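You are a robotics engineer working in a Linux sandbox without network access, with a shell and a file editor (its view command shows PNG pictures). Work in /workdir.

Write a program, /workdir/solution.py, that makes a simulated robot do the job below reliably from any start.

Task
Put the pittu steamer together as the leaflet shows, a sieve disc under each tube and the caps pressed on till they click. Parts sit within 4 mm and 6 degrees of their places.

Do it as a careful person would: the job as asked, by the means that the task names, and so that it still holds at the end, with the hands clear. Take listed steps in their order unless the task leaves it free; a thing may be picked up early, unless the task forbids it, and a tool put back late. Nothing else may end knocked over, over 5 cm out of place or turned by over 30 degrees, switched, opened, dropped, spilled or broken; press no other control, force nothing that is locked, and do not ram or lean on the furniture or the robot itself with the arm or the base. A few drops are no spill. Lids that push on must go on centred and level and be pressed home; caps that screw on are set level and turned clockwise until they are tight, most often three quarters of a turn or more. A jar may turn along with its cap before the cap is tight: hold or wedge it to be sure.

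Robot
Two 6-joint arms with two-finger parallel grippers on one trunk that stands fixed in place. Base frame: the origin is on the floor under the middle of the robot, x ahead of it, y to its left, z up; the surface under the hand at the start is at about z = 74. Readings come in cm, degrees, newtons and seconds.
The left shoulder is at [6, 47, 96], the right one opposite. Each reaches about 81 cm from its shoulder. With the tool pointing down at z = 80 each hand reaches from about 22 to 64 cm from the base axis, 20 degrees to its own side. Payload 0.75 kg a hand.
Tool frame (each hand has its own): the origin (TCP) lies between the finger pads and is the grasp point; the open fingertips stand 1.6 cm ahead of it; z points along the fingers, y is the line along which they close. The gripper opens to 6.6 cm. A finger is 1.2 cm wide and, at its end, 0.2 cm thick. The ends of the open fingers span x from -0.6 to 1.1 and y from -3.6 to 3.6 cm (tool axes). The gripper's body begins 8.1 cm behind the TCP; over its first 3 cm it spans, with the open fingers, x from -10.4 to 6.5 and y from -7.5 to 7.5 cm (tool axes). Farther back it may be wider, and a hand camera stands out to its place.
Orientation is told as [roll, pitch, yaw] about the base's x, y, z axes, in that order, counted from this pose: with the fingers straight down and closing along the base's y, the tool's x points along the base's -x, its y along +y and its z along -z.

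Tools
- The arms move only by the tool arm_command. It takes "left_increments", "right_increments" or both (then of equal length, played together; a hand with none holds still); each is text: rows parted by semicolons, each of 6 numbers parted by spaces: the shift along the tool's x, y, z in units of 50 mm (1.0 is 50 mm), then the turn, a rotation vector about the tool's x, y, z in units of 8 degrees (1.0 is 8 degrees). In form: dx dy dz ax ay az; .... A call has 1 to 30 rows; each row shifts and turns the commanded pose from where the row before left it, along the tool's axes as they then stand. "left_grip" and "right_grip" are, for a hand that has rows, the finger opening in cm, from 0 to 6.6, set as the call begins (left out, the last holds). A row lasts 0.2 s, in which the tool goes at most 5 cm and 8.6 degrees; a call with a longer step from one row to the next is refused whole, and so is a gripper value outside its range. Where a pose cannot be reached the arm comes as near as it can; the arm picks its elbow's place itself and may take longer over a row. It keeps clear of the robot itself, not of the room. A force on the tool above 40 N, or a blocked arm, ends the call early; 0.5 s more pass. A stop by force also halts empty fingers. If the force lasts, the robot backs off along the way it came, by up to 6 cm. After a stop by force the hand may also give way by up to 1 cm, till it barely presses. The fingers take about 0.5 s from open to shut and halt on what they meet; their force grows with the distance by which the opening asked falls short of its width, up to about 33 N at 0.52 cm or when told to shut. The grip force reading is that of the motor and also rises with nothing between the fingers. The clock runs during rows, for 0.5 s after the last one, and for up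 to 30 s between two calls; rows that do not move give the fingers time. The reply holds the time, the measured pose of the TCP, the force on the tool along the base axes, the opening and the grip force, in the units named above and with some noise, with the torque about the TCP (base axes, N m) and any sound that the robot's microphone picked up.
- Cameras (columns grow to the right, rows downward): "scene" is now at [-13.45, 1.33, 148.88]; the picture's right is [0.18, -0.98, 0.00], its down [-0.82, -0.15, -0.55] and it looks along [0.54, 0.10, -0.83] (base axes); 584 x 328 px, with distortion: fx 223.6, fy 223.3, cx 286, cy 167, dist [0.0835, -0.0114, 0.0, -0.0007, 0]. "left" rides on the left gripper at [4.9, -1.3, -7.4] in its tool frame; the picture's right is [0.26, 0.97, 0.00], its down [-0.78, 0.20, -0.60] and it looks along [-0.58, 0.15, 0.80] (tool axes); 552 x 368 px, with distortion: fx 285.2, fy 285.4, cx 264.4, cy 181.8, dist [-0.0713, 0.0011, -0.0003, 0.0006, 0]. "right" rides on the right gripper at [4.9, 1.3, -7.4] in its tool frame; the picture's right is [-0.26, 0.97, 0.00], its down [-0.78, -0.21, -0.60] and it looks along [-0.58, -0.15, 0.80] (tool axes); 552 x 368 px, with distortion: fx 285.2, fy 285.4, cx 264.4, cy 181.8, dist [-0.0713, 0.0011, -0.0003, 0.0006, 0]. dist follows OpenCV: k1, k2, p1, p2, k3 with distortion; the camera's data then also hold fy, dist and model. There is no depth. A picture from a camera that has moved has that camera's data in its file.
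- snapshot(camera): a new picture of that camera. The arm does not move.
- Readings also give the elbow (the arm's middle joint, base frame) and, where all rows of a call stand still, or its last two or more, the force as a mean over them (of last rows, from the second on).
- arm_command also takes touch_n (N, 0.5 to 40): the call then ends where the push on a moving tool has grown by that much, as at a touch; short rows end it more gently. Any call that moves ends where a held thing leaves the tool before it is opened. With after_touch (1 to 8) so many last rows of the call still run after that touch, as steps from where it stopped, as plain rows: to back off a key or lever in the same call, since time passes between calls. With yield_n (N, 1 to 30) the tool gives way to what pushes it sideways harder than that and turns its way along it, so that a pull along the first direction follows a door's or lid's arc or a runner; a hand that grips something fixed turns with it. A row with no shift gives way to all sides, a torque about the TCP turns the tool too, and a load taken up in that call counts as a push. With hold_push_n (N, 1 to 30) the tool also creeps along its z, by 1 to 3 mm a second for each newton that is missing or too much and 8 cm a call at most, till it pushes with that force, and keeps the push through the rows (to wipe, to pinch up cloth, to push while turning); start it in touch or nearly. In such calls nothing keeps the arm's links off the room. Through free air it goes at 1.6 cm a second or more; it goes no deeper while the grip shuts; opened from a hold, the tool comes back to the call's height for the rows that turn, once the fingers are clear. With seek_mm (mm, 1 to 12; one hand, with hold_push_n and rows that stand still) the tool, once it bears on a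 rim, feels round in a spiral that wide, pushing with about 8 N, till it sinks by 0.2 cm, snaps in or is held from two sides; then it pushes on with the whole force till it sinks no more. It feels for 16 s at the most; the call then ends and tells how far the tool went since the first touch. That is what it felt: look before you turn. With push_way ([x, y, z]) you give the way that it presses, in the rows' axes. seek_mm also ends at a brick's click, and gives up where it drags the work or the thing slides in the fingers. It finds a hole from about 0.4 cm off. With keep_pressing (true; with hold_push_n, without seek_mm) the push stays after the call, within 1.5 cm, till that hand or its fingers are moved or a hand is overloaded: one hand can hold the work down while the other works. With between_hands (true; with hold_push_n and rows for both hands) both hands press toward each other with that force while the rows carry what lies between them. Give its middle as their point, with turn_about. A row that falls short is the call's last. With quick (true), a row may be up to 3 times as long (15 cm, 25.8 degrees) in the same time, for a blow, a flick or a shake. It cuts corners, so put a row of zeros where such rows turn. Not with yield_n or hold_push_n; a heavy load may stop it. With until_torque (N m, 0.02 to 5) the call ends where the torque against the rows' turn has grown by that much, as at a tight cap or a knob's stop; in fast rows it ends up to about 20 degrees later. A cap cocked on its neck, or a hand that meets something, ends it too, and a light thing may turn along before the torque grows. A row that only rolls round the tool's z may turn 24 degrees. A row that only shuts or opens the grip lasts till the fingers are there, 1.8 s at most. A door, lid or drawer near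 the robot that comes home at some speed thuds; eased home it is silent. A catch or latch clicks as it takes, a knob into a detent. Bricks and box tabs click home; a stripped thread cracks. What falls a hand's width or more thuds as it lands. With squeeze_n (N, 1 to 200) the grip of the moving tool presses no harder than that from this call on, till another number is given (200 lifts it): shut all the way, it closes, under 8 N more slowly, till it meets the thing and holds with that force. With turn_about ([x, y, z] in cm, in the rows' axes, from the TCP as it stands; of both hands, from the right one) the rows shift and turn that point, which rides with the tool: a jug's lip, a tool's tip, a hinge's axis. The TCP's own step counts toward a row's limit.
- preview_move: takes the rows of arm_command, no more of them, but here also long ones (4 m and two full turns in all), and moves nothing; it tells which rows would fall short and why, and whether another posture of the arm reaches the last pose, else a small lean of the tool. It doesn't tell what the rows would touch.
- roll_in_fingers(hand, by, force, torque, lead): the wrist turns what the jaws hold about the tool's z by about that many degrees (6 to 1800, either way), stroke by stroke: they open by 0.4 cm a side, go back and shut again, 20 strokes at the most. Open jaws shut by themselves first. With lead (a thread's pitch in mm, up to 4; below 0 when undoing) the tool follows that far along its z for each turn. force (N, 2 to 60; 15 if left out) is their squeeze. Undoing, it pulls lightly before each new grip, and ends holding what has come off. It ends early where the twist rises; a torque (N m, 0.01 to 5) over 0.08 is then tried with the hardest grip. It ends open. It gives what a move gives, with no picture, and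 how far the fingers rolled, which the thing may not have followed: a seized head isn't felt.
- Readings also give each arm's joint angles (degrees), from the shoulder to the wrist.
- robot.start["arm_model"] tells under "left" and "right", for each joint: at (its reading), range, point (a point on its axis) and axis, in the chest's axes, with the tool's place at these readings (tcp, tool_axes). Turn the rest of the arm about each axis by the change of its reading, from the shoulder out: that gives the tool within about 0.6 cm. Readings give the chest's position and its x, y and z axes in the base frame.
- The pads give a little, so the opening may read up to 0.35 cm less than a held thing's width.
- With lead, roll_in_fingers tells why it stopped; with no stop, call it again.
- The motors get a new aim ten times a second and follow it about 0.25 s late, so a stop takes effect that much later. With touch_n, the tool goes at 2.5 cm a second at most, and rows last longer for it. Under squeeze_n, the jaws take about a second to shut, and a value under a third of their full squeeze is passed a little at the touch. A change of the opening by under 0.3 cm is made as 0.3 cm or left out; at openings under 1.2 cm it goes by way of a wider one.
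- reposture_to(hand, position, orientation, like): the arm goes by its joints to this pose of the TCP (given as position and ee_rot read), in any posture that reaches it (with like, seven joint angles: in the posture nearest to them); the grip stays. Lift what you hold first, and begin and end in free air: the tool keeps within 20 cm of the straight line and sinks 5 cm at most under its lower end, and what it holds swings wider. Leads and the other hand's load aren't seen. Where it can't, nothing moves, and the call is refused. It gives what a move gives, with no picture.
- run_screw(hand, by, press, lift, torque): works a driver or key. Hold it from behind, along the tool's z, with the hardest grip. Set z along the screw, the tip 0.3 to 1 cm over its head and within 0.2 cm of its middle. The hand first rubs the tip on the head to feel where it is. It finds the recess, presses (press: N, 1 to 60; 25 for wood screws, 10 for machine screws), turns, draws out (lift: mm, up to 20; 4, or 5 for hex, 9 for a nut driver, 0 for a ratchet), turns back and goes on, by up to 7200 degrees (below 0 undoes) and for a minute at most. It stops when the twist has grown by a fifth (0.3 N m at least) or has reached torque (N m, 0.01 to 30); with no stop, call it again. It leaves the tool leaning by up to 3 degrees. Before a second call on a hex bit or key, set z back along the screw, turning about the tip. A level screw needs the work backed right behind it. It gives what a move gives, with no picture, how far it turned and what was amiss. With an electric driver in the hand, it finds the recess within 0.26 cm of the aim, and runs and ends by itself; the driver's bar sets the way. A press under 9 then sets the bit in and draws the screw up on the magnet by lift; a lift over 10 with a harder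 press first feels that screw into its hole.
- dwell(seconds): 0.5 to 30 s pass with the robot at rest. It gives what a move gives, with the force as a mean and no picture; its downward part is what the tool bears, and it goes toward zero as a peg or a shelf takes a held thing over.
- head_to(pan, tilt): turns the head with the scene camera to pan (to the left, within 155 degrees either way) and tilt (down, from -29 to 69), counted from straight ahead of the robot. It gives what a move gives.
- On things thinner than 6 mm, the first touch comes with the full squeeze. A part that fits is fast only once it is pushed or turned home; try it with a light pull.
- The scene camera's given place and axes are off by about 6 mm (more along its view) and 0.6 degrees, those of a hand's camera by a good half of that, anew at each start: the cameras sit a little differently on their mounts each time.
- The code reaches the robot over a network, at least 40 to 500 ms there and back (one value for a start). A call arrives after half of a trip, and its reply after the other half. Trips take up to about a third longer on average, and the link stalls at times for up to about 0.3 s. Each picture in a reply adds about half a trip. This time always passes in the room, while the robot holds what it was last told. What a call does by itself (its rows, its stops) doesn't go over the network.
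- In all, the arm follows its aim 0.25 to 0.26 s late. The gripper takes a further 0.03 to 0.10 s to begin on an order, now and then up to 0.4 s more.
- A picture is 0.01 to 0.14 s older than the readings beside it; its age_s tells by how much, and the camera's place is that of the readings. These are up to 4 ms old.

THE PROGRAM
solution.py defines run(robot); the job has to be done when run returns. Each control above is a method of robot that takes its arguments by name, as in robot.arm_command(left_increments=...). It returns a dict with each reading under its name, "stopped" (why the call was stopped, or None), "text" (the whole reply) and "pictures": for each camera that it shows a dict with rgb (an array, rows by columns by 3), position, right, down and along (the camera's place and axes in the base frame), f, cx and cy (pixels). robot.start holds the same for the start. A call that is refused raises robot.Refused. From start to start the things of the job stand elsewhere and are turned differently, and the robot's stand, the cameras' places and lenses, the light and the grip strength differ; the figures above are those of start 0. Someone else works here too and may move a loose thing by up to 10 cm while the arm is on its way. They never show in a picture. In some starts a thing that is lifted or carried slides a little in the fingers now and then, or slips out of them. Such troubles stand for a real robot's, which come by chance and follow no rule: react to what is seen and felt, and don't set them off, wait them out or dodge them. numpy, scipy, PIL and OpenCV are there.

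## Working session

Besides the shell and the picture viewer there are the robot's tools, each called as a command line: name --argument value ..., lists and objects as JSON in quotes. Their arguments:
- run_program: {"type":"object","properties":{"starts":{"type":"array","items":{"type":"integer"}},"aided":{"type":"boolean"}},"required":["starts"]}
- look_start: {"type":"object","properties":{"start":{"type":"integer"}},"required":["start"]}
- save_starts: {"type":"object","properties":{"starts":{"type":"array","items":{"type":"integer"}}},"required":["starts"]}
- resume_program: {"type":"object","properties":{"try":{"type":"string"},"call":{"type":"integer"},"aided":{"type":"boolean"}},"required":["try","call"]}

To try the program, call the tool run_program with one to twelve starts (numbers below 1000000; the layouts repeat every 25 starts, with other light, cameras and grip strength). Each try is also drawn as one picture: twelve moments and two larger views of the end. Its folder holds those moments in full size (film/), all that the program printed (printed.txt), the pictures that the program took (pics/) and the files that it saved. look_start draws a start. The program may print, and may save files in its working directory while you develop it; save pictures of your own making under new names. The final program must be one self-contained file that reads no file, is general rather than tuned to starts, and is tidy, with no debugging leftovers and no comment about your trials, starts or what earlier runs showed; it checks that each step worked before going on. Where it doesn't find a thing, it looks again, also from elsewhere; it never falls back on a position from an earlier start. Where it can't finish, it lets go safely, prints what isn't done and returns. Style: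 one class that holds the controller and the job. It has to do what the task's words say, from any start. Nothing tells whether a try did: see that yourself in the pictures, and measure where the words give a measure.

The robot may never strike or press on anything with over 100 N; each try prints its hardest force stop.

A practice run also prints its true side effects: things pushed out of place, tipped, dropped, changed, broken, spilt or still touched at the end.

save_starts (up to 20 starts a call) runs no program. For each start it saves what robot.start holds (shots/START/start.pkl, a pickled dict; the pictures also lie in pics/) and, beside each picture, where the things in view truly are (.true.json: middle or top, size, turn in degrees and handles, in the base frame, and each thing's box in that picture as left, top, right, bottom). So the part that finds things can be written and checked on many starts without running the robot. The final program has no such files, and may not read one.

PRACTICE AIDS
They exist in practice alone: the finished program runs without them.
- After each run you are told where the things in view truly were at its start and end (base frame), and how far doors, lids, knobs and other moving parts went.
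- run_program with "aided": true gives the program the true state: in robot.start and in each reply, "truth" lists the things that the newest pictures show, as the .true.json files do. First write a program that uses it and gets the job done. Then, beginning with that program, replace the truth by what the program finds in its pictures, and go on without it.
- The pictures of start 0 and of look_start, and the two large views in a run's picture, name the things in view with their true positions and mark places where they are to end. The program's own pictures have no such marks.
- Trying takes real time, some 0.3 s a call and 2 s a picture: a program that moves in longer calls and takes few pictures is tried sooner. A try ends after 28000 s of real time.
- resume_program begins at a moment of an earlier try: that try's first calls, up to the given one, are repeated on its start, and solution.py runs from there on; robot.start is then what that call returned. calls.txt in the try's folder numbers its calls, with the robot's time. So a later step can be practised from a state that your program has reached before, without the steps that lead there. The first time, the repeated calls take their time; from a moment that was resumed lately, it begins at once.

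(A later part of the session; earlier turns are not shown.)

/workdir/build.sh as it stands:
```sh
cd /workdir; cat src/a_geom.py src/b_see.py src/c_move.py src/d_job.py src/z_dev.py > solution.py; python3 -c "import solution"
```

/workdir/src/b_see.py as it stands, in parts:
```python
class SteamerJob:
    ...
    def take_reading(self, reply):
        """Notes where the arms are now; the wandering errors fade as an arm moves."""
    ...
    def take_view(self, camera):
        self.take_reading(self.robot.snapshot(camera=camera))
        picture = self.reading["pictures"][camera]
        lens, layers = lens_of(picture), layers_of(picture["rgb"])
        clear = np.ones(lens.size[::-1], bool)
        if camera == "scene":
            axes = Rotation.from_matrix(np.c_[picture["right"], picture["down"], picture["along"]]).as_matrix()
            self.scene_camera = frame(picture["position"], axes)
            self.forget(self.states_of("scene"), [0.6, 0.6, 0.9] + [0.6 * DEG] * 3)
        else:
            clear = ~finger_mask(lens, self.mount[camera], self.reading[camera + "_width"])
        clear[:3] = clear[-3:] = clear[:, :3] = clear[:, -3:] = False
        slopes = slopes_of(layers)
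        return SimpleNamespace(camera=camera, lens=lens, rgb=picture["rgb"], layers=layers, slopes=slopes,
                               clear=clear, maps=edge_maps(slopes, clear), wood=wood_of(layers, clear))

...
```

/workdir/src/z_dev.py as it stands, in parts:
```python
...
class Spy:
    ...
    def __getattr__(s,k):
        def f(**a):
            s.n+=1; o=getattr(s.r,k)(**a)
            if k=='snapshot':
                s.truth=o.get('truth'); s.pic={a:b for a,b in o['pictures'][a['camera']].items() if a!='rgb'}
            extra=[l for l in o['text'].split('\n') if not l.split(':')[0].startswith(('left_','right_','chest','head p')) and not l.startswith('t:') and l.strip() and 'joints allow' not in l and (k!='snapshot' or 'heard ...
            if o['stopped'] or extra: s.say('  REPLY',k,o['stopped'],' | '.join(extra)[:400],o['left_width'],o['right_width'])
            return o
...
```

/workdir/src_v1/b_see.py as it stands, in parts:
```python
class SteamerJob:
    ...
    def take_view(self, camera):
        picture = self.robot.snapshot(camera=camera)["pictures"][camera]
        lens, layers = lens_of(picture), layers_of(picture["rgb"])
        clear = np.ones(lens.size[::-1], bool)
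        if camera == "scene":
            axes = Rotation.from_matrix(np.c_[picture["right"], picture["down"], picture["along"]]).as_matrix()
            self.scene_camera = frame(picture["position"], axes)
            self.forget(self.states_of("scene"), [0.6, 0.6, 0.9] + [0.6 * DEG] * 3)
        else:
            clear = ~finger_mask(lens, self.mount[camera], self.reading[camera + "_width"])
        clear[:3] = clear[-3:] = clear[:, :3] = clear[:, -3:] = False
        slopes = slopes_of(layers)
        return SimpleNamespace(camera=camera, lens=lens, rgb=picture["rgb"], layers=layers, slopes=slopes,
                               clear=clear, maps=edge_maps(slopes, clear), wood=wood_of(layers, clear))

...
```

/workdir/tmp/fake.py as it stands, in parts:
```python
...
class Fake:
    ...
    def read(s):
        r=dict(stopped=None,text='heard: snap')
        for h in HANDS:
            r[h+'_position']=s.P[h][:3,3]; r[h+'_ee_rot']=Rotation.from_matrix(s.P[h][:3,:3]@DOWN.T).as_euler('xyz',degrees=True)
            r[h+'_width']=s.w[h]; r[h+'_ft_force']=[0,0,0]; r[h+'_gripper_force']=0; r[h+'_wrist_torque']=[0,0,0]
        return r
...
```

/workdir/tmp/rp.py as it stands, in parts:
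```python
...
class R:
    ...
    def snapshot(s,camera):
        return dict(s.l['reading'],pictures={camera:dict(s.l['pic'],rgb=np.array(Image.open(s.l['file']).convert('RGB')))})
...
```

```bash
cd /workdir && grep -n "snapshot" src_v1/*.py | head; python3 - <<'E'
import re
p='src/b_see.py'; s=open(p).read()
s=s.replace('''        self.take_reading(self.robot.snapshot(camera=camera))
        picture = self.reading["pictures"][camera]
''','''        picture = self.robot.snapshot(camera=camera)["pictures"][camera]
''')
open(p,'w').write(s)
p='src/z_dev.py'; s=open(p).read()
s=s.replace("o['left_width'],o['right_width'])","o.get('left_width'),o.get('right_width'))").replace("if o['stopped'] or extra: s.say('  REPLY',k,o['stopped']","if o.get('stopped') or extra: s.say('  REPLY',k,o.get('stopped')")
open(p,'w').write(s)
E
sh build.sh; cat runs/014_start0/log.txt; cat runs/014_start0/calls.txt | cut -c1-200
```

```text
src_v1/b_see.py:101:        picture = self.robot.snapshot(camera=camera)["pictures"][camera]
src_v1/d_job.py:43:                pictures.append(self.robot.snapshot(camera=hand)["pictures"][hand])
src_v1/z_dev.py:11:            if k=='snapshot':
 10 EXC Traceback (most recent call last):
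  File "solution.py", line 1314, in run
    try: j.do(); j.note('DONE'); print('done')
         ~~~~^^
  File "solution.py", line 1256, in do
    self.assemble("lid", self.pot, np.array([0, 0, 8.0]))
    ~~~~~~~~~~~~~^^^^^^^^^^^^^^^^^^^^^^^^^^^^^^^^^^^^^^^^
  File "solution.py", line 1235, in assemble
    self.find_all()
    ~~~~~~~~~~~~~^^
  File "solution.py", line 1082, in find_all
    self.survey(shift)
    ~~~~~~~~~~~^^^^^^^
  File "solution.py", line 1052, in survey
    self.look("scene")
    ~~~~~~~~~^^^^^^^^^
  File "solution.py", line 1297, in look
    v=super().look(camera,*a,**k)
  File "solution.py", line 721, in look
    view = self.take_view(camera)
  File "solution.py", line 536, in take_view
    self.take_reading(self.robot.snapshot(camera=camera))
    ~~~~~~~~~~~~~~~~~^^^^^^^^^^^^^^^^^^^^^^^^^^^^^^^^^^^^
  File "solution.py", line 524, in take_reading
    q, states = self.read_joints(hand), self.FIRST[hand] + np.arange(6, 12)
                ~~~~~~~~~~~~~~~~^^^^^^
  File "solution.py", line 463, in read_joints
    axes = Rotation.from_euler("xyz", self.reading[hand + "_ee_rot"], degrees=True).as_matrix() @ DOWN
                                      ~~~~~~~~~~~~^^^^^^^^^^^^^^^^^^
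KeyError: 'left_ee_rot'

1 1.3 s arm_command
2 1.6 s snapshot
3 8.3 s arm_command
4 8.6 s snapshot
5 11.0 s arm_command
6 11.2 s snapshot
7 17.1 s arm_command
8 17.4 s snapshot
9 18.9 s head_to
10 19.2 s snapshot
```

run_program --starts '[0,5]' --aided true

```text
start 0: the program ran to its end; ended at 923 s after 452 calls; force stops 0; side effects: none; picture: runs/015_start0/film.png
truly, at the start (base frame, cm): steamer pot middle [42.7, 12.3, 78.4], turned 88.0 degrees; steamer lid middle [54.1, 33.3, 77.0], turned 175.0 degrees; valve weight middle [39.6, 30.1, 75.2], turned 85.0 degrees; sieve disc middle [28.7, -4.8, 75.2], turned 174.0 degrees; pittu tube middle [60.1, 12.6, 80.2], turned -156.0 degrees; sieve disc middle [58.0, -25.6, 75.2], turned -60.0 degrees; pittu tube middle [57.6, -3.3, 80.2], turned 174.0 degrees; sieve disc middle [29.3, -26.9, 75.2], turned -120.0 degrees; pittu tube middle [56.0, -15.5, 80.2], turned 51.0 degrees; tube cap middle [46.5, -4.8, 75.7], turned 79.0 degrees; tube cap middle [38.2, -7.0, 75.7], turned 86.0 degrees; tube cap middle [39.9, -16.0, 75.7], turned 33.0 degrees; brass cockerel middle [36.0, -32.9, 77.4], turned -90.0 degrees; ribbed stem middle [34.0, -40.0, 76.1], turned 90.0 degrees; five-armed crown middle [49.1, -41.5, 75.1], turned -90.0 degrees; bulbous stem middle [34.0, -47.0, 76.8], turned 90.0 degrees
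truly, at the end (base frame, cm): steamer pot middle [42.7, 12.3, 78.4], turned 88.0 degrees; steamer lid middle [42.8, 12.2, 85.0], turned 148.0 degrees; valve weight middle [42.8, 12.2, 88.0], turned 68.0 degrees; pittu tube middle [40.4, 16.7, 89.6], turned -120.0 degrees; pittu tube middle [40.0, 7.9, 89.6], turned -151.0 degrees; pittu tube middle [47.8, 12.0, 89.6], turned 103.0 degrees; tube cap middle [40.4, 16.7, 96.4], turned 111.0 degrees; tube cap middle [47.8, 12.0, 96.4], turned 105.0 degrees; tube cap middle [40.0, 7.9, 96.4], turned 69.0 degrees; bulbous stem middle [34.0, -47.0, 76.8], turned 90.0 degrees; ribbed stem middle [34.0, -40.0, 76.1], turned 90.0 degrees; brass cockerel middle [36.0, -32.9, 77.4], turned -90.0 degrees; lamp foot middle [44.0, -61.0, 83.1], turned 90.0 degrees; five-armed crown middle [49.1, -41.5, 75.1], turned -90.0 degrees; oil cup middle [34.0, -75.0, 75.1], turned 90.0 degrees
truly, parts that move: light switch rocker turns from -7 (shut) to 7 (open) degrees: 7 at the start, 7 to 7 on the way, 7 at the end
done
cpu 102

start 5: the program ran to its end; ended at 699 s after 392 calls; force stops 0; side effects: none; picture: runs/015_start5/film.png
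truly, at the start (base frame, cm): steamer pot middle [43.7, 27.0, 78.4], turned 91.0 degrees; steamer lid middle [47.8, 48.4, 77.0], turned -170.0 degrees; valve weight middle [28.5, 37.1, 75.2], turned 54.0 degrees; sieve disc middle [58.4, 25.0, 75.2], turned -66.0 degrees; pittu tube middle [28.6, 11.8, 80.2], turned -63.0 degrees; sieve disc middle [36.1, -6.6, 75.2], turned 161.0 degrees; pittu tube middle [43.4, 10.4, 80.2], turned -53.0 degrees; sieve disc middle [54.4, 2.0, 75.2], turned 162.0 degrees; pittu tube middle [62.7, -15.5, 80.2], turned 116.0 degrees; tube cap middle [56.0, -5.9, 75.7], turned -93.0 degrees; tube cap middle [45.1, 0.7, 75.7], turned 94.0 degrees; tube cap middle [48.4, -9.8, 75.7], turned 88.0 degrees; brass cockerel middle [36.0, -17.9, 77.4], turned -90.0 degrees; ribbed stem middle [34.0, -25.0, 76.1], turned 90.0 degrees; bulbous stem middle [34.0, -32.0, 76.8], turned 90.0 degrees; five-armed crown middle [49.1, -26.5, 75.1], turned -90.0 degrees
truly, at the end (base frame, cm): steamer pot middle [43.7, 27.0, 78.4], turned 91.0 degrees; steamer lid middle [43.8, 26.9, 85.0], turned 176.0 degrees; valve weight middle [43.9, 26.9, 88.0], turned 49.0 degrees; pittu tube middle [43.4, 21.9, 89.6], turned -38.0 degrees; pittu tube middle [48.4, 29.2, 89.6], turned -32.0 degrees; pittu tube middle [39.5, 29.7, 89.6], turned 174.0 degrees; tube cap middle [39.5, 29.7, 96.4], turned -61.0 degrees; tube cap middle [48.4, 29.2, 96.4], turned 121.0 degrees; tube cap middle [43.4, 21.9, 96.4], turned 121.0 degrees; bulbous stem middle [34.0, -32.0, 76.8], turned 90.0 degrees; lamp foot middle [44.0, -46.0, 83.1], turned 90.0 degrees; oil cup middle [34.0, -60.0, 75.1], turned 90.0 degrees; oil cup middle [44.4, -60.0, 75.1], turned 90.0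 degrees; ribbed stem middle [34.0, -25.0, 76.1], turned 90.0 degrees; oil cup middle [39.2, -67.6, 75.1], turned 90.0 degrees; oil cup middle [54.8, -60.0, 75.1], turned 90.0 degrees
done
cpu 72
```

```bash
cd /workdir; cat > tmp/sum.sh <<'E'
#!/bin/sh
# sum.sh NNN : short summary of each run
for d in /workdir/runs/$1_start*; do
 echo "== $(basename $d) $(tail -1 $d/log.txt | cut -c1-100)"
 grep -E "MISHAP|REPLY|LOST|ODD|EXC|Error" $d/log.txt | grep -v "heard: snap" | cut -c1-${2:-200} | awk '{k=$2 $3 $4; if(k!=last) print; last=k}' | head -${3:-14}
done
E
chmod +x tmp/sum.sh; tmp/sum.sh 015; grep -E "plan|seated|push|MISHAP|REPLY" runs/015_start0/log.txt | cut -c1-220
```

```text
== 015_start0 452 DONE
== 015_start5 392 DONE
 45 plan lid cost=0.5 hand=left tilt=0.0 take=0.0 put=0.0 source=[55.3 33.8 74. ] target=[44.1 12.6 82. ] final=True cpu 11
 70 seated True False [ 0.09 -0.04  0.05] 0.34
 70 plan valve cost=1.5 hand=left tilt=0.0 take=0.0 put=0.0 source=[40.8 30.4 74. ] target=[44.2 12.6 86.9] final=True cpu 13
 91 seated True False [ 0.08 -0.03 -0.14] 0.06
 91 plan disc cost=1.6 hand=left tilt=0.0 take=0.0 put=0.0 source=[30.2 -4.6 74. ] target=[49.3 12.4 83.2] final=True cpu 15
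112 seated True False [-0.1   0.01 -0.03] 1.83
112 plan disc cost=7.0 hand=right tilt=25.0 take=15.0 put=0.0 source=[ 59.7 -25.1  74. ] target=[41.5  8.2 83.3] final=True cpu 29
144 seated True False [-0.04 -0.07 -0.06] 0.17
144 plan disc cost=6.1 hand=right tilt=0.0 take=-15.0 put=0.0 source=[ 31.  -26.7  74. ] target=[26. -8. 74.] final=False cpu 39
160 plan disc cost=1.6 hand=left tilt=0.0 take=0.0 put=0.0 source=[26. -8. 74.] target=[41.8 17.  83.2] final=True cpu 41
187 seated True False [ 0.04 -0.04 -0.17] 0.83
187 plan tube cost=3.2 hand=right tilt=10.0 take=0.0 put=0.0 source=[ 57.7 -15.1  74. ] target=[32.  0. 74.] final=False cpu 46
206 plan tube cost=0.5 hand=left tilt=5.0 take=0.0 put=0.0 source=[32.1  0.1 74. ] target=[49.3 12.4 83.4] final=True cpu 48
233 seated True False [-0.07  0.08  0.04] 0.11
233 plan tube cost=5.4 hand=right tilt=30.0 take=0.0 put=0.0 source=[59.2 -2.9 74. ] target=[32.  0. 74.] final=False cpu 59
254 plan tube cost=0.7 hand=left tilt=0.0 take=0.0 put=0.0 source=[32.1  0.1 74. ] target=[41.5  8.1 83.4] final=True cpu 61
277 seated True False [-0.04  0.02  0.06] 0.17
277 plan tube cost=6.2 hand=left tilt=30.0 take=-45.0 put=0.0 source=[61.5 13.  74. ] target=[58. 22. 74.] final=False cpu 69
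297 plan tube cost=0.4 hand=left tilt=0.0 take=0.0 put=0.0 source=[58. 22. 74.] target=[41.8 17.  83.4] final=True cpu 74
323 seated True False [-0.02  0.01  0.04] 0.08
323 plan cap cost=1.6 hand=left tilt=15.0 take=0.0 put=0.0 source=[39.7 -6.7 74. ] target=[49.2 12.4 94.7] final=True cpu 80
343 push 12 [-0.02  0.   -0.05] [0.7, -0.4, 9.2] [0.01, 0.02, 0.02] False
344 push 18 [-0.02 -0.02 -0.02] [3.0, -1.8, 17.9] [0.03, 0.04, 0.02] False
345   REPLY arm_command None heard: snap 1.41 6.56
345 push 24 [-0.03  0.02 -0.09] [3.4, -2.8, 20.0] [0.02, 0.01, -0.01] True
349 seated True False [ 0.   -0.09 -0.01] 0.69
349 plan cap cost=1.9 hand=right tilt=0.0 take=0.0 put=0.0 source=[ 41.5 -15.8  74. ] target=[30. -6. 74.] final=False cpu 90
368 plan cap cost=0.5 hand=left tilt=5.0 take=0.0 put=0.0 source=[30.  -6.1 74. ] target=[41.5  8.1 94.8] final=True cpu 91
396 push 12 [ 0.02 -0.02 -0.04] [-4.3, 4.2, 10.9] [-0.14, 0.02, 0.0] False
397 push 18 [-0.    0.   -0.01] [-0.9, 1.1, 17.4] [-0.08, -0.05, 0.02] False
398   REPLY arm_command None heard: snap 1.44 3.44
398 push 24 [-0.02  0.06 -0.26] [1.6, -2.7, 22.4] [0.04, 0.05, 0.04] True
402 seated True False [ 0.01 -0.   -0.01] 0.64
402 plan cap cost=2.1 hand=right tilt=5.0 take=0.0 put=0.0 source=[48.  -4.5 74. ] target=[34. -4. 74.] final=False cpu 97
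422 plan cap cost=0.0 hand=left tilt=0.0 take=0.0 put=0.0 source=[34. -4. 74.] target=[41.8 16.9 94.7] final=True cpu 99
443 push 12 [-0.06  0.02 -0.02] [-3.3, 3.6, 7.8] [-0.05, -0.06, 0.03] False
444 push 18 [ 0.01 -0.04 -0.02] [-1.5, 1.3, 16.1] [-0.04, -0.07, 0.02] False
445 push 24 [-0.01  0.02 -0.1 ] [2.1, -1.7, 21.9] [0.14, 0.06, 0.07] False
446   REPLY arm_command None heard: snap 1.44 3.42
446 push 29 [-0.01  0.01 -0.45] [2.3, -0.3, 24.8] [-0.01, -0.03, 0.04] True
450 seated True False [ 0.04 -0.01 -0.01] 0.82
```

run_program --starts '[1,2,3,4,6,7,8,9,10,11,12,13]' --aided true

```text
start 1: the program ran to its end; ended at 1143 s after 551 calls; force stops 0; side effects: none; picture: runs/016_start1/film.png
truly, at the start (base frame, cm): steamer pot middle [49.0, 14.5, 78.4], turned 90.0 degrees; steamer lid middle [59.5, 35.8, 77.0], turned 103.0 degrees; valve weight middle [34.6, 23.3, 75.2], turned 106.0 degrees; sieve disc middle [28.6, 12.3, 75.2], turned 98.0 degrees; pittu tube middle [64.7, 0.9, 80.2], turned -162.0 degrees; sieve disc middle [58.7, -7.1, 75.2], turned 113.0 degrees; pittu tube middle [58.2, -21.4, 80.2], turned -4.0 degrees; sieve disc middle [48.5, -2.3, 75.2], turned -38.0 degrees; pittu tube middle [67.2, -15.9, 80.2], turned -63.0 degrees; tube cap middle [64.0, 10.1, 75.7], turned -28.0 degrees; tube cap middle [38.3, -2.2, 75.7], turned 57.0 degrees; tube cap middle [37.8, -19.4, 75.7], turned -93.0 degrees; brass cockerel middle [41.0, -27.9, 77.4], turned -90.0 degrees; ribbed stem middle [39.0, -35.0, 76.1], turned 90.0 degrees; bulbous stem middle [39.0, -42.0, 76.8], turned 90.0 degrees; five-armed crown middle [54.1, -36.5, 75.1], turned -90.0 degrees
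truly, at the end (base frame, cm): steamer pot middle [49.0, 14.5, 78.4], turned 90.0 degrees; steamer lid middle [49.1, 14.5, 85.0], turned 63.0 degrees; valve weight middle [49.1, 14.4, 88.0], turned 109.0 degrees; pittu tube middle [44.5, 16.7, 89.6], turned -137.0 degrees; pittu tube middle [49.3, 9.4, 89.6], turned 56.0 degrees; pittu tube middle [53.3, 17.2, 89.6], turned 2.0 degrees; tube cap middle [64.0, 10.1, 75.7], turned -28.0 degrees; tube cap middle [49.3, 9.4, 96.4], turned 73.0 degrees; tube cap middle [47.0, -1.1, 75.7], turned 157.0 degrees; ribbed stem middle [39.0, -35.0, 76.1], turned 90.0 degrees; brass cockerel middle [41.0, -27.9, 77.4], turned -90.0 degrees; bulbous stem middle [39.0, -42.0, 76.8], turned 90.0 degrees
ould not be put in: the left arm was stopped: stopped in row 10 (left hand): the held thing left the tool; the commanded pose is now the measured one

cpu 151

start 2: the program ran to its end; ended at 1107 s after 616 calls; force stops 0; side effects: none; picture: runs/016_start2/film.png
truly, at the start (base frame, cm): steamer pot middle [44.2, 10.2, 78.4], turned 88.0 degrees; steamer lid middle [51.9, 34.6, 77.0], turned 59.0 degrees; valve weight middle [27.1, 5.7, 75.2], turned 176.0 degrees; sieve disc middle [39.6, -5.5, 75.2], turned 81.0 degrees; pittu tube middle [60.2, -3.7, 80.2], turned 39.0 degrees; sieve disc middle [34.9, -14.5, 75.2], turned -125.0 degrees; pittu tube middle [61.1, -16.8, 80.2], turned 59.0 degrees; sieve disc middle [30.9, -21.7, 75.2], turned 90.0 degrees; pittu tube middle [71.9, -24.9, 80.2], turned 54.0 degrees; tube cap middle [50.4, -11.1, 75.7], turned -87.0 degrees; tube cap middle [24.4, -6.2, 75.7], turned -80.0 degrees; tube cap middle [43.7, -21.6, 75.7], turned 171.0 degrees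; brass cockerel middle [36.0, -32.9, 77.4], turned -90.0 degrees; ribbed stem middle [34.0, -40.0, 76.1], turned 90.0 degrees; bulbous stem middle [34.0, -47.0, 76.8], turned 90.0 degrees; five-armed crown middle [49.1, -41.5, 75.1], turned -90.0 degrees
truly, at the end (base frame, cm): steamer pot middle [44.1, 10.2, 78.4], turned 88.0 degrees; steamer lid middle [44.1, 10.3, 85.0], turned 32.0 degrees; valve weight middle [44.1, 10.3, 88.0], turned -164.0 degrees; pittu tube middle [41.6, 5.8, 89.6], turned 78.0 degrees; pittu tube middle [49.2, 10.4, 89.6], turned 105.0 degrees; pittu tube middle [41.3, 14.6, 89.6], turned 121.0 degrees; tube cap middle [41.3, 14.6, 96.4], turned -46.0 degrees; tube cap middle [49.2, 10.4, 96.4], turned -49.0 degrees; tube cap middle [41.6, 5.8, 96.4], turned -149.0 degrees; bulbous stem middle [34.0, -47.0, 76.8], turned 90.0 degrees; ribbed stem middle [34.0, -40.0, 76.1], turned 90.0 degrees; brass cockerel middle [36.0, -32.9, 77.4], turned -90.0 degrees; lamp foot middle [44.0, -61.0, 83.1], turned 90.0 degrees; five-armed crown middle [49.1, -41.5, 75.1], turned -90.0 degrees; oil cup middle [34.0, -75.0, 75.1], turned 90.0 degrees; oil cup middle [44.4, -75.0, 75.1], turned 90.0 degrees
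done
cpu 138

start 3: the program ran to its end; ended at 752 s after 405 calls; force stops 0; side effects: none; picture: runs/016_start3/film.png
truly, at the start (base frame, cm): steamer pot middle [46.1, 14.4, 78.4], turned 89.0 degrees; steamer lid middle [53.9, 36.6, 77.0], turned -94.0 degrees; valve weight middle [33.9, 33.4, 75.2], turned 50.0 degrees; sieve disc middle [27.7, 17.8, 75.2], turned -125.0 degrees; pittu tube middle [63.1, 18.8, 80.2], turned -92.0 degrees; sieve disc middle [53.0, -19.5, 75.2], turned 87.0 degrees; pittu tube middle [58.7, -11.5, 80.2], turned 108.0 degrees; sieve disc middle [30.9, -8.0, 75.2], turned -124.0 degrees; pittu tube middle [67.5, -23.5, 80.2], turned -13.0 degrees; tube cap middle [46.6, -3.3, 75.7], turned -43.0 degrees; tube cap middle [61.0, 5.6, 75.7], turned 19.0 degrees; tube cap middle [27.3, -20.1, 75.7], turned -28.0 degrees; brass cockerel middle [36.0, -27.9, 77.4], turned -90.0 degrees; ribbed stem middle [34.0, -35.0, 76.1], turned 90.0 degrees; five-armed crown middle [49.1, -36.5, 75.1], turned -90.0 degrees; bulbous stem middle [34.0, -42.0, 76.8], turned 90.0 degrees
truly, at the end (base frame, cm): steamer pot middle [46.1, 14.4, 78.4], turned 89.0 degrees; steamer lid middle [46.0, 14.3, 85.0], turned -76.0 degrees; valve weight middle [46.0, 14.4, 88.0], turned 37.0 degrees; pittu tube middle [50.9, 15.6, 89.6], turned -100.0 degrees; pittu tube middle [44.6, 9.4, 89.6], turned 146.0 degrees; pittu tube middle [42.5, 18.0, 89.6], turned 42.0 degrees; tube cap middle [44.6, 9.4, 96.4], turned -36.0 degrees; tube cap middle [61.0, 5.6, 75.7], turned 19.0 degrees; tube cap middle [50.9, 15.6, 96.4], turned 18.0 degrees; bulbous stem middle [34.0, -42.0, 76.8], turned 90.0 degrees; ribbed stem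 middle [34.0, -35.0, 76.1], turned 90.0 degrees; lamp foot middle [44.0, -56.0, 83.1], turned 90.0 degrees; brass cockerel middle [36.0, -27.9, 77.4], turned -90.0 degrees; five-armed crown middle [49.1, -36.5, 75.1], turned -90.0 degrees; oil cup middle [34.0, -70.0, 75.1], turned 90.0 degrees; oil cup middle [44.4, -70.0, 75.1], turned 90.0 degrees
ne 1251, in assemble
    raise RuntimeError(f"a {kind} could not be put in: {trouble}")
RuntimeError: a cap could not be put in: no hand can reach it

cpu 105

start 4: the program ran to its end; ended at 289 s after 155 calls; force stops 0; side effects: none; picture: runs/016_start4/film.png
truly, at the start (base frame, cm): steamer pot middle [49.8, 4.9, 78.4], turned 92.0 degrees; steamer lid middle [58.2, 31.3, 77.0], turned 156.0 degrees; valve weight middle [33.3, 2.4, 75.2], turned -87.0 degrees; sieve disc middle [34.0, -5.9, 75.2], turned 71.0 degrees; pittu tube middle [65.8, -6.3, 80.2], turned 48.0 degrees; sieve disc middle [69.0, -20.1, 75.2], turned -65.0 degrees; pittu tube middle [56.1, -23.1, 80.2], turned 95.0 degrees; sieve disc middle [39.7, -29.3, 75.2], turned -32.0 degrees; pittu tube middle [72.5, -30.6, 80.2], turned -74.0 degrees; tube cap middle [32.9, -18.1, 75.7], turned -13.0 degrees; tube cap middle [51.6, -15.4, 75.7], turned 95.0 degrees; tube cap middle [51.3, -33.0, 75.7], turned -160.0 degrees; brass cockerel middle [41.0, -37.9, 77.4], turned -90.0 degrees; ribbed stem middle [39.0, -45.0, 76.1], turned 90.0 degrees; bulbous stem middle [39.0, -52.0, 76.8], turned 90.0 degrees; five-armed crown middle [54.1, -46.5, 75.1], turned -90.0 degrees
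truly, at the end (base frame, cm): steamer pot middle [49.8, 4.9, 78.4], turned 92.0 degrees; steamer lid middle [49.8, 4.9, 85.0], turned 160.0 degrees; valve weight middle [49.8, 4.9, 88.0], turned -87.0 degrees; sieve disc middle [54.7, 5.8, 84.4], turned 122.0 degrees; pittu tube middle [65.8, -6.3, 80.2], turned 48.0 degrees; sieve disc middle [69.0, -20.1, 75.2], turned -65.0 degrees; pittu tube middle [56.1, -23.1, 80.2], turned 95.0 degrees; sieve disc middle [48.0, 0.2, 84.4], turned 18.0 degrees; pittu tube middle [72.5, -30.6, 80.2], turned -74.0 degrees; tube cap middle [32.9, -18.1, 75.7], turned -13.0 degrees; tube cap middle [51.6, -15.4, 75.7], turned 95.0 degrees; tube cap middle [51.3, -33.0, 75.7], turned -160.0 degrees; leaflet middle [82.9, 12.8, 87.3], turned -93.0 degrees; brass cockerel middle [41.0, -37.9, 77.4], turned -90.0 degrees
e 1251, in assemble
    raise RuntimeError(f"a {kind} could not be put in: {trouble}")
RuntimeError: a disc could not be put in: no hand can reach it

cpu 56

start 6: the program ran to its end; ended at 962 s after 475 calls; force stops 0; side effects: none; picture: runs/016_start6/film.png
truly, at the start (base frame, cm): steamer pot middle [44.0, 9.5, 78.4], turned 90.0 degrees; steamer lid middle [47.4, 36.2, 77.0], turned 160.0 degrees; valve weight middle [31.6, 21.5, 75.2], turned -98.0 degrees; sieve disc middle [37.7, -4.7, 75.2], turned 110.0 degrees; pittu tube middle [60.6, 6.4, 80.2], turned 162.0 degrees; sieve disc middle [30.2, 13.4, 75.2], turned -91.0 degrees; pittu tube middle [47.7, -27.2, 80.2], turned -111.0 degrees; sieve disc middle [32.1, -23.8, 75.2], turned 72.0 degrees; pittu tube middle [25.6, -4.0, 80.2], turned 32.0 degrees; tube cap middle [42.0, -14.4, 75.7], turned -45.0 degrees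; tube cap middle [61.1, -8.6, 75.7], turned -42.0 degrees; tube cap middle [52.0, -12.9, 75.7], turned -177.0 degrees; brass cockerel middle [36.0, -32.9, 77.4], turned -90.0 degrees; ribbed stem middle [34.0, -40.0, 76.1], turned 90.0 degrees; five-armed crown middle [49.1, -41.5, 75.1], turned -90.0 degrees; bulbous stem middle [34.0, -47.0, 76.8], turned 90.0 degrees
truly, at the end (base frame, cm): steamer pot middle [44.0, 9.5, 78.4], turned 90.0 degrees; steamer lid middle [43.9, 9.4, 85.0], turned 152.0 degrees; valve weight middle [43.9, 9.4, 88.0], turned -97.0 degrees; pittu tube middle [41.3, 13.7, 89.6], turned -144.0 degrees; pittu tube middle [41.5, 4.9, 89.6], turned -64.0 degrees; pittu tube middle [49.0, 9.6, 89.6], turned 61.0 degrees; tube cap middle [49.0, 9.6, 96.4], turned -13.0 degrees; tube cap middle [41.3, 13.7, 96.4], turned 1.0 degrees; tube cap middle [41.5, 4.9, 96.4], turned -138.0 degrees; bulbous stem middle [34.0, -47.0, 76.8], turned 90.0 degrees; ribbed stem middle [34.0, -40.0, 76.1], turned 90.0 degrees; brass cockerel middle [36.0, -32.9, 77.4], turned -90.0 degrees; lamp foot middle [44.0, -61.0, 83.1], turned 90.0 degrees; five-armed crown middle [49.1, -41.5, 75.1], turned -90.0 degrees; oil cup middle [34.0, -75.0, 75.1], turned 90.0 degrees; oil cup middle [44.4, -75.0, 75.1], turned 90.0 degrees
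done
cpu 115

start 7: the program ran to its end; ended at 918 s after 488 calls; force stops 0; side effects: none; picture: runs/016_start7/film.png
truly, at the start (base frame, cm): steamer pot middle [42.4, 9.1, 78.4], turned 87.0 degrees; steamer lid middle [50.1, 30.7, 77.0], turned -7.0 degrees; valve weight middle [59.4, 17.4, 75.2], turned 60.0 degrees; sieve disc middle [27.3, 0.7, 75.2], turned 59.0 degrees; pittu tube middle [59.9, 3.6, 80.2], turned -69.0 degrees; sieve disc middle [33.7, -15.8, 75.2], turned -168.0 degrees; pittu tube middle [60.1, -14.0, 80.2], turned 1.0 degrees; sieve disc middle [41.8, -21.2, 75.2], turned -180.0 degrees; pittu tube middle [72.8, -21.7, 80.2], turned 46.0 degrees; tube cap middle [35.4, -7.3, 75.7], turned 99.0 degrees; tube cap middle [48.6, -10.3, 75.7], turned 109.0 degrees; tube cap middle [51.3, -26.5, 75.7], turned 163.0 degrees; brass cockerel middle [36.0, -32.9, 77.4], turned -90.0 degrees; ribbed stem middle [34.0, -40.0, 76.1], turned 90.0 degrees
truly, at the end (base frame, cm): steamer pot middle [42.4, 9.2, 78.4], turned 87.0 degrees; steamer lid middle [42.3, 9.1, 85.0], turned -64.0 degrees; valve weight middle [42.3, 9.2, 88.0], turned 42.0 degrees; pittu tube middle [46.8, 11.4, 89.6], turned -72.0 degrees; pittu tube middle [42.0, 4.1, 89.6], turned 51.0 degrees; pittu tube middle [38.0, 12.0, 89.6], turned 115.0 degrees; tube cap middle [42.0, 4.1, 96.4], turned 110.0 degrees; tube cap middle [46.8, 11.4, 96.4], turned 144.0 degrees; tube cap middle [38.0, 12.0, 96.4], turned -145.0 degrees; bulbous stem middle [34.0, -47.0, 76.8], turned 90.0 degrees; ribbed stem middle [34.0, -40.0, 76.1], turned 90.0 degrees; brass cockerel middle [36.0, -32.9, 77.4], turned -90.0 degrees; lamp foot middle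 [44.0, -61.0, 83.1], turned 90.0 degrees; five-armed crown middle [49.1, -41.5, 75.1], turned -90.0 degrees; oil cup middle [34.0, -75.0, 75.1], turned 90.0 degrees; oil cup middle [44.4, -75.0, 75.1], turned 90.0 degrees
done
cpu 126

start 8: the program ran to its end; ended at 1126 s after 529 calls; force stops 0; side effects: none; picture: runs/016_start8/film.png
truly, at the start (base frame, cm): steamer pot middle [44.0, 9.5, 78.4], turned 90.0 degrees; steamer lid middle [44.9, 30.6, 77.0], turned 84.0 degrees; valve weight middle [27.4, 7.2, 75.2], turned 179.0 degrees; sieve disc middle [26.7, -0.9, 75.2], turned 79.0 degrees; pittu tube middle [61.5, -1.6, 80.2], turned -123.0 degrees; sieve disc middle [39.0, -10.2, 75.2], turned 139.0 degrees; pittu tube middle [61.0, 15.7, 80.2], turned 109.0 degrees; sieve disc middle [32.2, -26.5, 75.2], turned -2.0 degrees; pittu tube middle [64.8, -14.8, 80.2], turned 174.0 degrees; tube cap middle [53.9, -19.3, 75.7], turned 175.0 degrees; tube cap middle [50.4, -8.7, 75.7], turned 128.0 degrees; tube cap middle [29.2, -13.4, 75.7], turned 77.0 degrees; brass cockerel middle [36.0, -32.9, 77.4], turned -90.0 degrees; ribbed stem middle [34.0, -40.0, 76.1], turned 90.0 degrees; leaflet middle [79.5, 11.8, 87.3], turned -92.0 degrees
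truly, at the end (base frame, cm): steamer pot middle [44.0, 9.5, 78.4], turned 90.0 degrees; steamer lid middle [43.9, 9.6, 85.0], turned 62.0 degrees; valve weight middle [43.9, 9.6, 88.0], turned 166.0 degrees; pittu tube middle [39.4, 12.0, 89.6], turned -77.0 degrees; pittu tube middle [44.1, 4.5, 89.6], turned 91.0 degrees; pittu tube middle [48.2, 12.4, 89.6], turned -134.0 degrees; tube cap middle [53.9, -19.3, 75.7], turned 175.0 degrees; tube cap middle [50.4, -8.7, 75.7], turned 128.0 degrees; tube cap middle [30.0, -12.0, 75.7], turned 79.0 degrees; brass cockerel middle [36.0, -32.9, 77.4], turned -90.0 degrees; ribbed stem middle [34.0, -40.0, 76.1], turned 90.0 degrees; bulbous stem middle [34.0, -47.0, 76.8], turned 90.0 degrees; five-armed crown middle [49.1, -41.5, 75.1], turned -90.0 degrees
truly, parts that move: light switch rocker turns from -7 (shut) to 7 (open) degrees: 7 at the start, 7 to 7 on the way, 7 at the end
 in assemble
    raise RuntimeError(f"a {kind} could not be put in: {trouble}")
RuntimeError: a cap could not be put in: the tube is not where it was

cpu 144

start 9: the program ran to its end; ended at 133 s after 73 calls; force stops 0; side effects: none; picture: runs/016_start9/film.png
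truly, at the start (base frame, cm): steamer pot middle [44.0, 4.5, 78.4], turned 90.0 degrees; steamer lid middle [53.1, 26.6, 77.0], turned 110.0 degrees; valve weight middle [57.4, 7.0, 75.2], turned 4.0 degrees; sieve disc middle [29.1, 1.6, 75.2], turned 174.0 degrees; pittu tube middle [60.4, -18.8, 80.2], turned -173.0 degrees; sieve disc middle [53.4, -11.1, 75.2], turned -21.0 degrees; pittu tube middle [40.4, -11.4, 80.2], turned -134.0 degrees; sieve disc middle [32.8, -30.1, 75.2], turned 49.0 degrees; pittu tube middle [65.4, 3.7, 80.2], turned -3.0 degrees; tube cap middle [32.2, -18.6, 75.7], turned -1.0 degrees; tube cap middle [50.4, -28.2, 75.7], turned 71.0 degrees; tube cap middle [41.5, -28.9, 75.7], turned -22.0 degrees; brass cockerel middle [36.0, -37.9, 77.4], turned -90.0 degrees; ribbed stem middle [34.0, -45.0, 76.1], turned 90.0 degrees; bulbous stem middle [34.0, -52.0, 76.8], turned 90.0 degrees; five-armed crown middle [49.1, -46.5, 75.1], turned -90.0 degrees
truly, at the end (base frame, cm): steamer pot middle [44.0, 4.5, 78.4], turned 90.0 degrees; steamer lid middle [43.9, 4.6, 85.0], turned 40.0 degrees; valve weight middle [57.4, 7.0, 75.2], turned 4.0 degrees; sieve disc middle [29.1, 1.6, 75.2], turned 174.0 degrees; pittu tube middle [60.4, -18.8, 80.2], turned -173.0 degrees; sieve disc middle [53.4, -11.1, 75.2], turned -21.0 degrees; pittu tube middle [40.4, -11.4, 80.2], turned -134.0 degrees; sieve disc middle [32.8, -30.1, 75.2], turned 49.0 degrees; pittu tube middle [65.4, 3.7, 80.2], turned -3.0 degrees; tube cap middle [32.2, -18.6, 75.7], turned -1.0 degrees; tube cap middle [50.4, -28.2, 75.7], turned 71.0 degrees; tube cap middle [41.5, -28.9, 75.7], turned -22.0 degrees; bulbous stem middle [34.0, -52.0, 76.8], turned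 90.0 degrees; ribbed stem middle [34.0, -45.0, 76.1], turned 90.0 degrees; brass cockerel middle [36.0, -37.9, 77.4], turned -90.0 degrees; five-armed crown middle [49.1, -46.5, 75.1], turned -90.0 degrees
 1251, in assemble
    raise RuntimeError(f"a {kind} could not be put in: {trouble}")
RuntimeError: a valve could not be put in: no hand can reach it

cpu 20

start 10: the program ran to its end; ended at 997 s after 447 calls; force stops 0; side effects: none; picture: runs/016_start10/film.png
truly, at the start (base frame, cm): steamer pot middle [41.6, 21.6, 78.4], turned 87.0 degrees; steamer lid middle [56.1, 45.0, 77.0], turned -162.0 degrees; valve weight middle [40.2, 36.5, 75.2], turned -179.0 degrees; sieve disc middle [59.3, -13.2, 75.2], turned 145.0 degrees; pittu tube middle [53.4, -1.6, 80.2], turned 151.0 degrees; sieve disc middle [29.0, -15.4, 75.2], turned -102.0 degrees; pittu tube middle [63.1, 7.5, 80.2], turned -138.0 degrees; sieve disc middle [42.8, 0.3, 75.2], turned -74.0 degrees; pittu tube middle [61.8, -3.7, 80.2], turned -10.0 degrees; tube cap middle [61.3, 23.8, 75.7], turned -63.0 degrees; tube cap middle [29.7, 4.7, 75.7], turned -157.0 degrees; tube cap middle [46.0, -13.1, 75.7], turned 60.0 degrees; brass cockerel middle [36.0, -22.9, 77.4], turned -90.0 degrees; ribbed stem middle [34.0, -30.0, 76.1], turned 90.0 degrees; five-armed crown middle [49.1, -31.5, 75.1], turned -90.0 degrees; bulbous stem middle [34.0, -37.0, 76.8], turned 90.0 degrees
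truly, at the end (base frame, cm): steamer pot middle [41.6, 21.6, 78.4], turned 87.0 degrees; steamer lid middle [41.7, 21.6, 85.0], turned 164.0 degrees; valve weight middle [41.7, 21.6, 88.0], turned -153.0 degrees; pittu tube middle [46.6, 22.8, 89.6], turned -179.0 degrees; pittu tube middle [38.2, 25.3, 89.6], turned -136.0 degrees; pittu tube middle [40.3, 16.7, 89.6], turned 15.0 degrees; tube cap middle [40.3, 16.7, 96.4], turned -82.0 degrees; tube cap middle [46.6, 22.8, 96.4], turned -127.0 degrees; tube cap middle [38.2, 25.3, 96.4], turned 94.0 degrees; bulbous stem middle [34.0, -37.0, 76.8], turned 90.0 degrees; lamp foot middle [44.0, -51.0, 83.1], turned 90.0 degrees; ribbed stem middle [34.0, -30.0, 76.1], turned 90.0 degrees; oil cup middle [34.0, -65.0, 75.1], turned 90.0 degrees; oil cup middle [44.4, -65.0, 75.1], turned 90.0 degrees; brass cockerel middle [36.0, -22.9, 77.4], turned -90.0 degrees; five-armed crown middle [49.1, -31.5, 75.1], turned -90.0 degrees
done
cpu 124

start 11: the program ran to its end; ended at 289 s after 157 calls; force stops 0; side effects: none; picture: runs/016_start11/film.png
truly, at the start (base frame, cm): steamer pot middle [46.5, 5.8, 78.4], turned 86.0 degrees; steamer lid middle [47.9, 29.5, 77.0], turned -69.0 degrees; valve weight middle [33.2, 17.1, 75.2], turned -18.0 degrees; sieve disc middle [26.2, 7.5, 75.2], turned -29.0 degrees; pittu tube middle [62.5, -29.9, 80.2], turned 131.0 degrees; pittu tube middle [52.4, -11.7, 80.2], turned -85.0 degrees; sieve disc middle [54.1, -29.8, 75.2], turned 12.0 degrees; pittu tube middle [60.8, -17.9, 80.2], turned 58.0 degrees; tube cap middle [32.0, -20.5, 75.7], turned 6.0 degrees; tube cap middle [41.4, -14.8, 75.7], turned 63.0 degrees; tube cap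 middle [43.5, -27.2, 75.7], turned -7.0 degrees; brass cockerel middle [36.0, -37.9, 77.4], turned -90.0 degrees; ribbed stem middle [34.0, -45.0, 76.1], turned 90.0 degrees; five-armed crown middle [49.1, -46.5, 75.1], turned -90.0 degrees; bulbous stem middle [34.0, -52.0, 76.8], turned 90.0 degrees
truly, at the end (base frame, cm): steamer pot middle [46.5, 5.8, 78.4], turned 86.0 degrees; steamer lid middle [46.6, 5.8, 85.0], turned -91.0 degrees; valve weight middle [46.5, 5.8, 88.0], turned -15.0 degrees; sieve disc middle [51.7, 5.8, 84.4], turned 7.0 degrees; pittu tube middle [62.5, -29.9, 80.2], turned 131.0 degrees; sieve disc middle [60.9, 2.2, 75.2], turned 20.0 degrees; pittu tube middle [52.4, -11.7, 80.2], turned -85.0 degrees; sieve disc middle [44.0, 1.4, 84.4], turned 44.0 degrees; pittu tube middle [60.8, -17.9, 80.2], turned 58.0 degrees; tube cap middle [32.0, -20.5, 75.7], turned 6.0 degrees; tube cap middle [41.4, -14.8, 75.7], turned 63.0 degrees; tube cap middle [43.5, -27.2, 75.7], turned -7.0 degrees; leaflet middle [77.5, -1.4, 87.3], turned -89.0 degrees; brass cockerel middle [36.0, -37.9, 77.4], turned -90.0 degrees
e 1251, in assemble
    raise RuntimeError(f"a {kind} could not be put in: {trouble}")
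RuntimeError: a disc could not be put in: no hand can reach it

cpu 29

start 12: the program ran to its end; ended at 915 s after 490 calls; force stops 0; side effects: none; picture: runs/016_start12/film.png
truly, at the start (base frame, cm): steamer pot middle [45.8, 11.0, 78.4], turned 93.0 degrees; steamer lid middle [42.5, 33.7, 77.0], turned 164.0 degrees; valve weight middle [28.9, 14.5, 75.2], turned 72.0 degrees; sieve disc middle [28.7, 1.5, 75.2], turned 110.0 degrees; pittu tube middle [57.6, -27.0, 80.2], turned -111.0 degrees; sieve disc middle [31.3, -13.5, 75.2], turned -12.0 degrees; pittu tube middle [63.2, 6.2, 80.2], turned -26.0 degrees; sieve disc middle [39.4, -14.1, 75.2], turned 167.0 degrees; pittu tube middle [56.2, -7.8, 80.2], turned 24.0 degrees; tube cap middle [39.2, -5.0, 75.7], turned 70.0 degrees; tube cap middle [55.4, -18.7, 75.7], turned 85.0 degrees; tube cap middle [41.6, -23.5, 75.7], turned -52.0 degrees; brass cockerel middle [36.0, -32.9, 77.4], turned -90.0 degrees; ribbed stem middle [34.0, -40.0, 76.1], turned 90.0 degrees; leaflet middle [80.6, 3.9, 87.3], turned -89.0 degrees
truly, at the end (base frame, cm): steamer pot middle [45.8, 11.0, 78.4], turned 93.0 degrees; steamer lid middle [45.7, 11.0, 85.0], turned 156.0 degrees; valve weight middle [45.7, 11.0, 88.0], turned 84.0 degrees; pittu tube middle [50.7, 11.5, 89.6], turned -45.0 degrees; pittu tube middle [42.7, 15.2, 89.6], turned -17.0 degrees; pittu tube middle [43.6, 6.3, 89.6], turned 64.0 degrees; tube cap middle [50.7, 11.5, 96.4], turned 118.0 degrees; tube cap middle [42.7, 15.2, 96.4], turned 139.0 degrees; tube cap middle [43.6, 6.3, 96.4], turned -8.0 degrees; bulbous stem middle [34.0, -47.0, 76.8], turned 90.0 degrees; ribbed stem middle [34.0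, -40.0, 76.1], turned 90.0 degrees; brass cockerel middle [36.0, -32.9, 77.4], turned -90.0 degrees; lamp foot middle [44.0, -61.0, 83.1], turned 90.0 degrees; five-armed crown middle [49.1, -41.5, 75.1], turned -90.0 degrees; oil cup middle [34.0, -75.0, 75.1], turned 90.0 degrees; oil cup middle [44.4, -75.0, 75.1], turned 90.0 degrees
done
cpu 136

start 13: the program ran to its end; ended at 448 s after 238 calls; force stops 0; side effects: steamer tube0 on the floor; picture: runs/016_start13/film.png
truly, at the start (base frame, cm): steamer pot middle [46.0, -4.4, 78.4], turned 87.0 degrees; steamer lid middle [62.4, 17.2, 77.0], turned 94.0 degrees; valve weight middle [27.8, 9.4, 75.2], turned -22.0 degrees; sieve disc middle [32.1, -14.6, 75.2], turned 90.0 degrees; pittu tube middle [66.7, -32.5, 80.2], turned -31.0 degrees; sieve disc middle [57.0, -19.2, 75.2], turned -58.0 degrees; pittu tube middle [67.6, -20.6, 80.2], turned -78.0 degrees; sieve disc middle [37.2, -20.9, 75.2], turned 180.0 degrees; pittu tube middle [69.7, -7.2, 80.2], turned -58.0 degrees; tube cap middle [46.6, -19.2, 75.7], turned -82.0 degrees; tube cap middle [56.8, -30.4, 75.7], turned 87.0 degrees; tube cap middle [43.4, -34.9, 75.7], turned -25.0 degrees; brass cockerel middle [41.0, -47.9, 77.4], turned -90.0 degrees; ribbed stem middle [39.0, -55.0, 76.1], turned 90.0 degrees; five-armed crown middle [54.1, -56.5, 75.1], turned -90.0 degrees; bulbous stem middle [39.0, -62.0, 76.8], turned 90.0 degrees
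truly, at the end (base frame, cm): steamer pot middle [46.0, -4.4, 78.4], turned 87.0 degrees; steamer lid middle [45.9, -4.4, 85.0], turned 53.0 degrees; valve weight middle [45.9, -4.4, 88.0], turned -51.0 degrees; sieve disc middle [41.7, -1.4, 84.4], turned 91.0 degrees; pittu tube middle [70.9, 14.8, 76.7], turned 92.0 degrees; sieve disc middle [45.3, -9.4, 84.4], turned -27.0 degrees; pittu tube middle [67.6, -20.6, 80.2], turned -78.0 degrees; sieve disc middle [50.6, -2.4, 84.4], turned -175.0 degrees; pittu tube middle [69.7, -7.2, 80.2], turned -58.0 degrees; tube cap middle [46.6, -19.2, 75.7], turned -82.0 degrees; tube cap middle [56.8, -30.4, 75.7], turned 87.0 degrees; tube cap middle [43.4, -34.9, 75.7], turned -25.0 degrees
}")
RuntimeError: the right arm was stopped: stopped in row 14 (right hand): the held thing left the tool; the commanded pose is now the measured one

cpu 65
```

```bash
cd /workdir; tmp/sum.sh 016 170 16
```

```text
== 016_start1 
429   REPLY arm_command stopped in row 10 (left hand): the held thing left the tool; the commanded pose is now the measured one heard: thud | stopped in row 10 (left hand
429 MISHAP the left arm was stopped: stopped in row 10 (left hand): the held thing left the tool; the commanded pose is now the measured one
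433   LOST ['cap']
433   true pot[49.0, 14.5, 78.4] t0/0 e[ 0.82 -0.02  0.02] ODD cap[47.0, -1.1, 75.7] t137
436   LOST ['cap']
436   true pot[49.0, 14.5, 78.4] t0/0 e[ 0.82 -0.02  0.02] ODD cap[47.0, -1.1, 75.7] t137
439   LOST ['cap']
439   true pot[49.0, 14.5, 78.4] t0/0 e[ 0.82 -0.02  0.02] ODD cap[47.0, -1.1, 75.7] t137
442   LOST ['cap']
442   true pot[49.0, 14.5, 78.4] t0/0 e[ 0.82 -0.01  0.02] ODD cap[47.0, -1.1, 75.7] t137
445   LOST ['cap']
445   true pot[49.0, 14.5, 78.4] t0/0 e[ 0.82 -0.02  0.02] ODD cap[47.0, -1.1, 75.7] t137
448   LOST ['cap']
448   true pot[49.0, 14.5, 78.4] t0/0 e[ 0.82 -0.02  0.02] ODD cap[47.0, -1.1, 75.7] t137
451   LOST ['cap']
451   true pot[49.0, 14.5, 78.4] t0/0 e[ 0.82 -0.02  0.02] ODD cap[47.0, -1.1, 75.7] t137
== 016_start10 447 DONE
 95   LOST ['disc']
 95 MISHAP the disc is not where it was
== 016_start11 
157 EXC Traceback (most recent call last):
    raise RuntimeError(f"a {kind} could not be put in: {trouble}")
RuntimeError: a disc could not be put in: no hand can reach it
== 016_start12 490 DONE
== 016_start13 
 59 MISHAP the pot is not where it was
237 MISHAP the lid is not where it was
238   REPLY arm_command stopped in row 14 (right hand): the held thing left the tool; the commanded pose is now the measured one heard: thud, thud | stopped in row 14 (ri
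238 EXC Traceback (most recent call last):
    raise RuntimeError(f"the {parent.kind} is not where it was")
RuntimeError: the lid is not where it was
    raise RuntimeError(f"the {hand} arm was stopped: {self.reading['stopped'] or 'out of reach'}")
RuntimeError: the right arm was stopped: stopped in row 14 (right hand): the held thing left the tool; the commanded pose is now the measured one
== 016_start2 616 DONE
238 MISHAP the lid is not where it was
313 MISHAP the tube does not go in
334 MISHAP the lid is not where it was
== 016_start3 
405 EXC Traceback (most recent call last):
    raise RuntimeError(f"a {kind} could not be put in: {trouble}")
RuntimeError: a cap could not be put in: no hand can reach it
== 016_start4 
155 EXC Traceback (most recent call last):
    raise RuntimeError(f"a {kind} could not be put in: {trouble}")
RuntimeError: a disc could not be put in: no hand can reach it
== 016_start6 475 DONE
 50   LOST ['lid']
 50 MISHAP the lid is not where it was
== 016_start7 488 DONE
285 MISHAP the fingers missed the tube
== 016_start8 
164 MISHAP the disc is not where it was
291 MISHAP the lid is not where it was
396 MISHAP the tube is not where it was
529 EXC Traceback (most recent call last):
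    raise RuntimeError(f"a {kind} could not be put in: {trouble}")
RuntimeError: a cap could not be put in: the tube is not where it was
== 016_start9 
 73 EXC Traceback (most recent call last):
    raise RuntimeError(f"a {kind} could not be put in: {trouble}")
RuntimeError: a valve could not be put in: no hand can reach it
```

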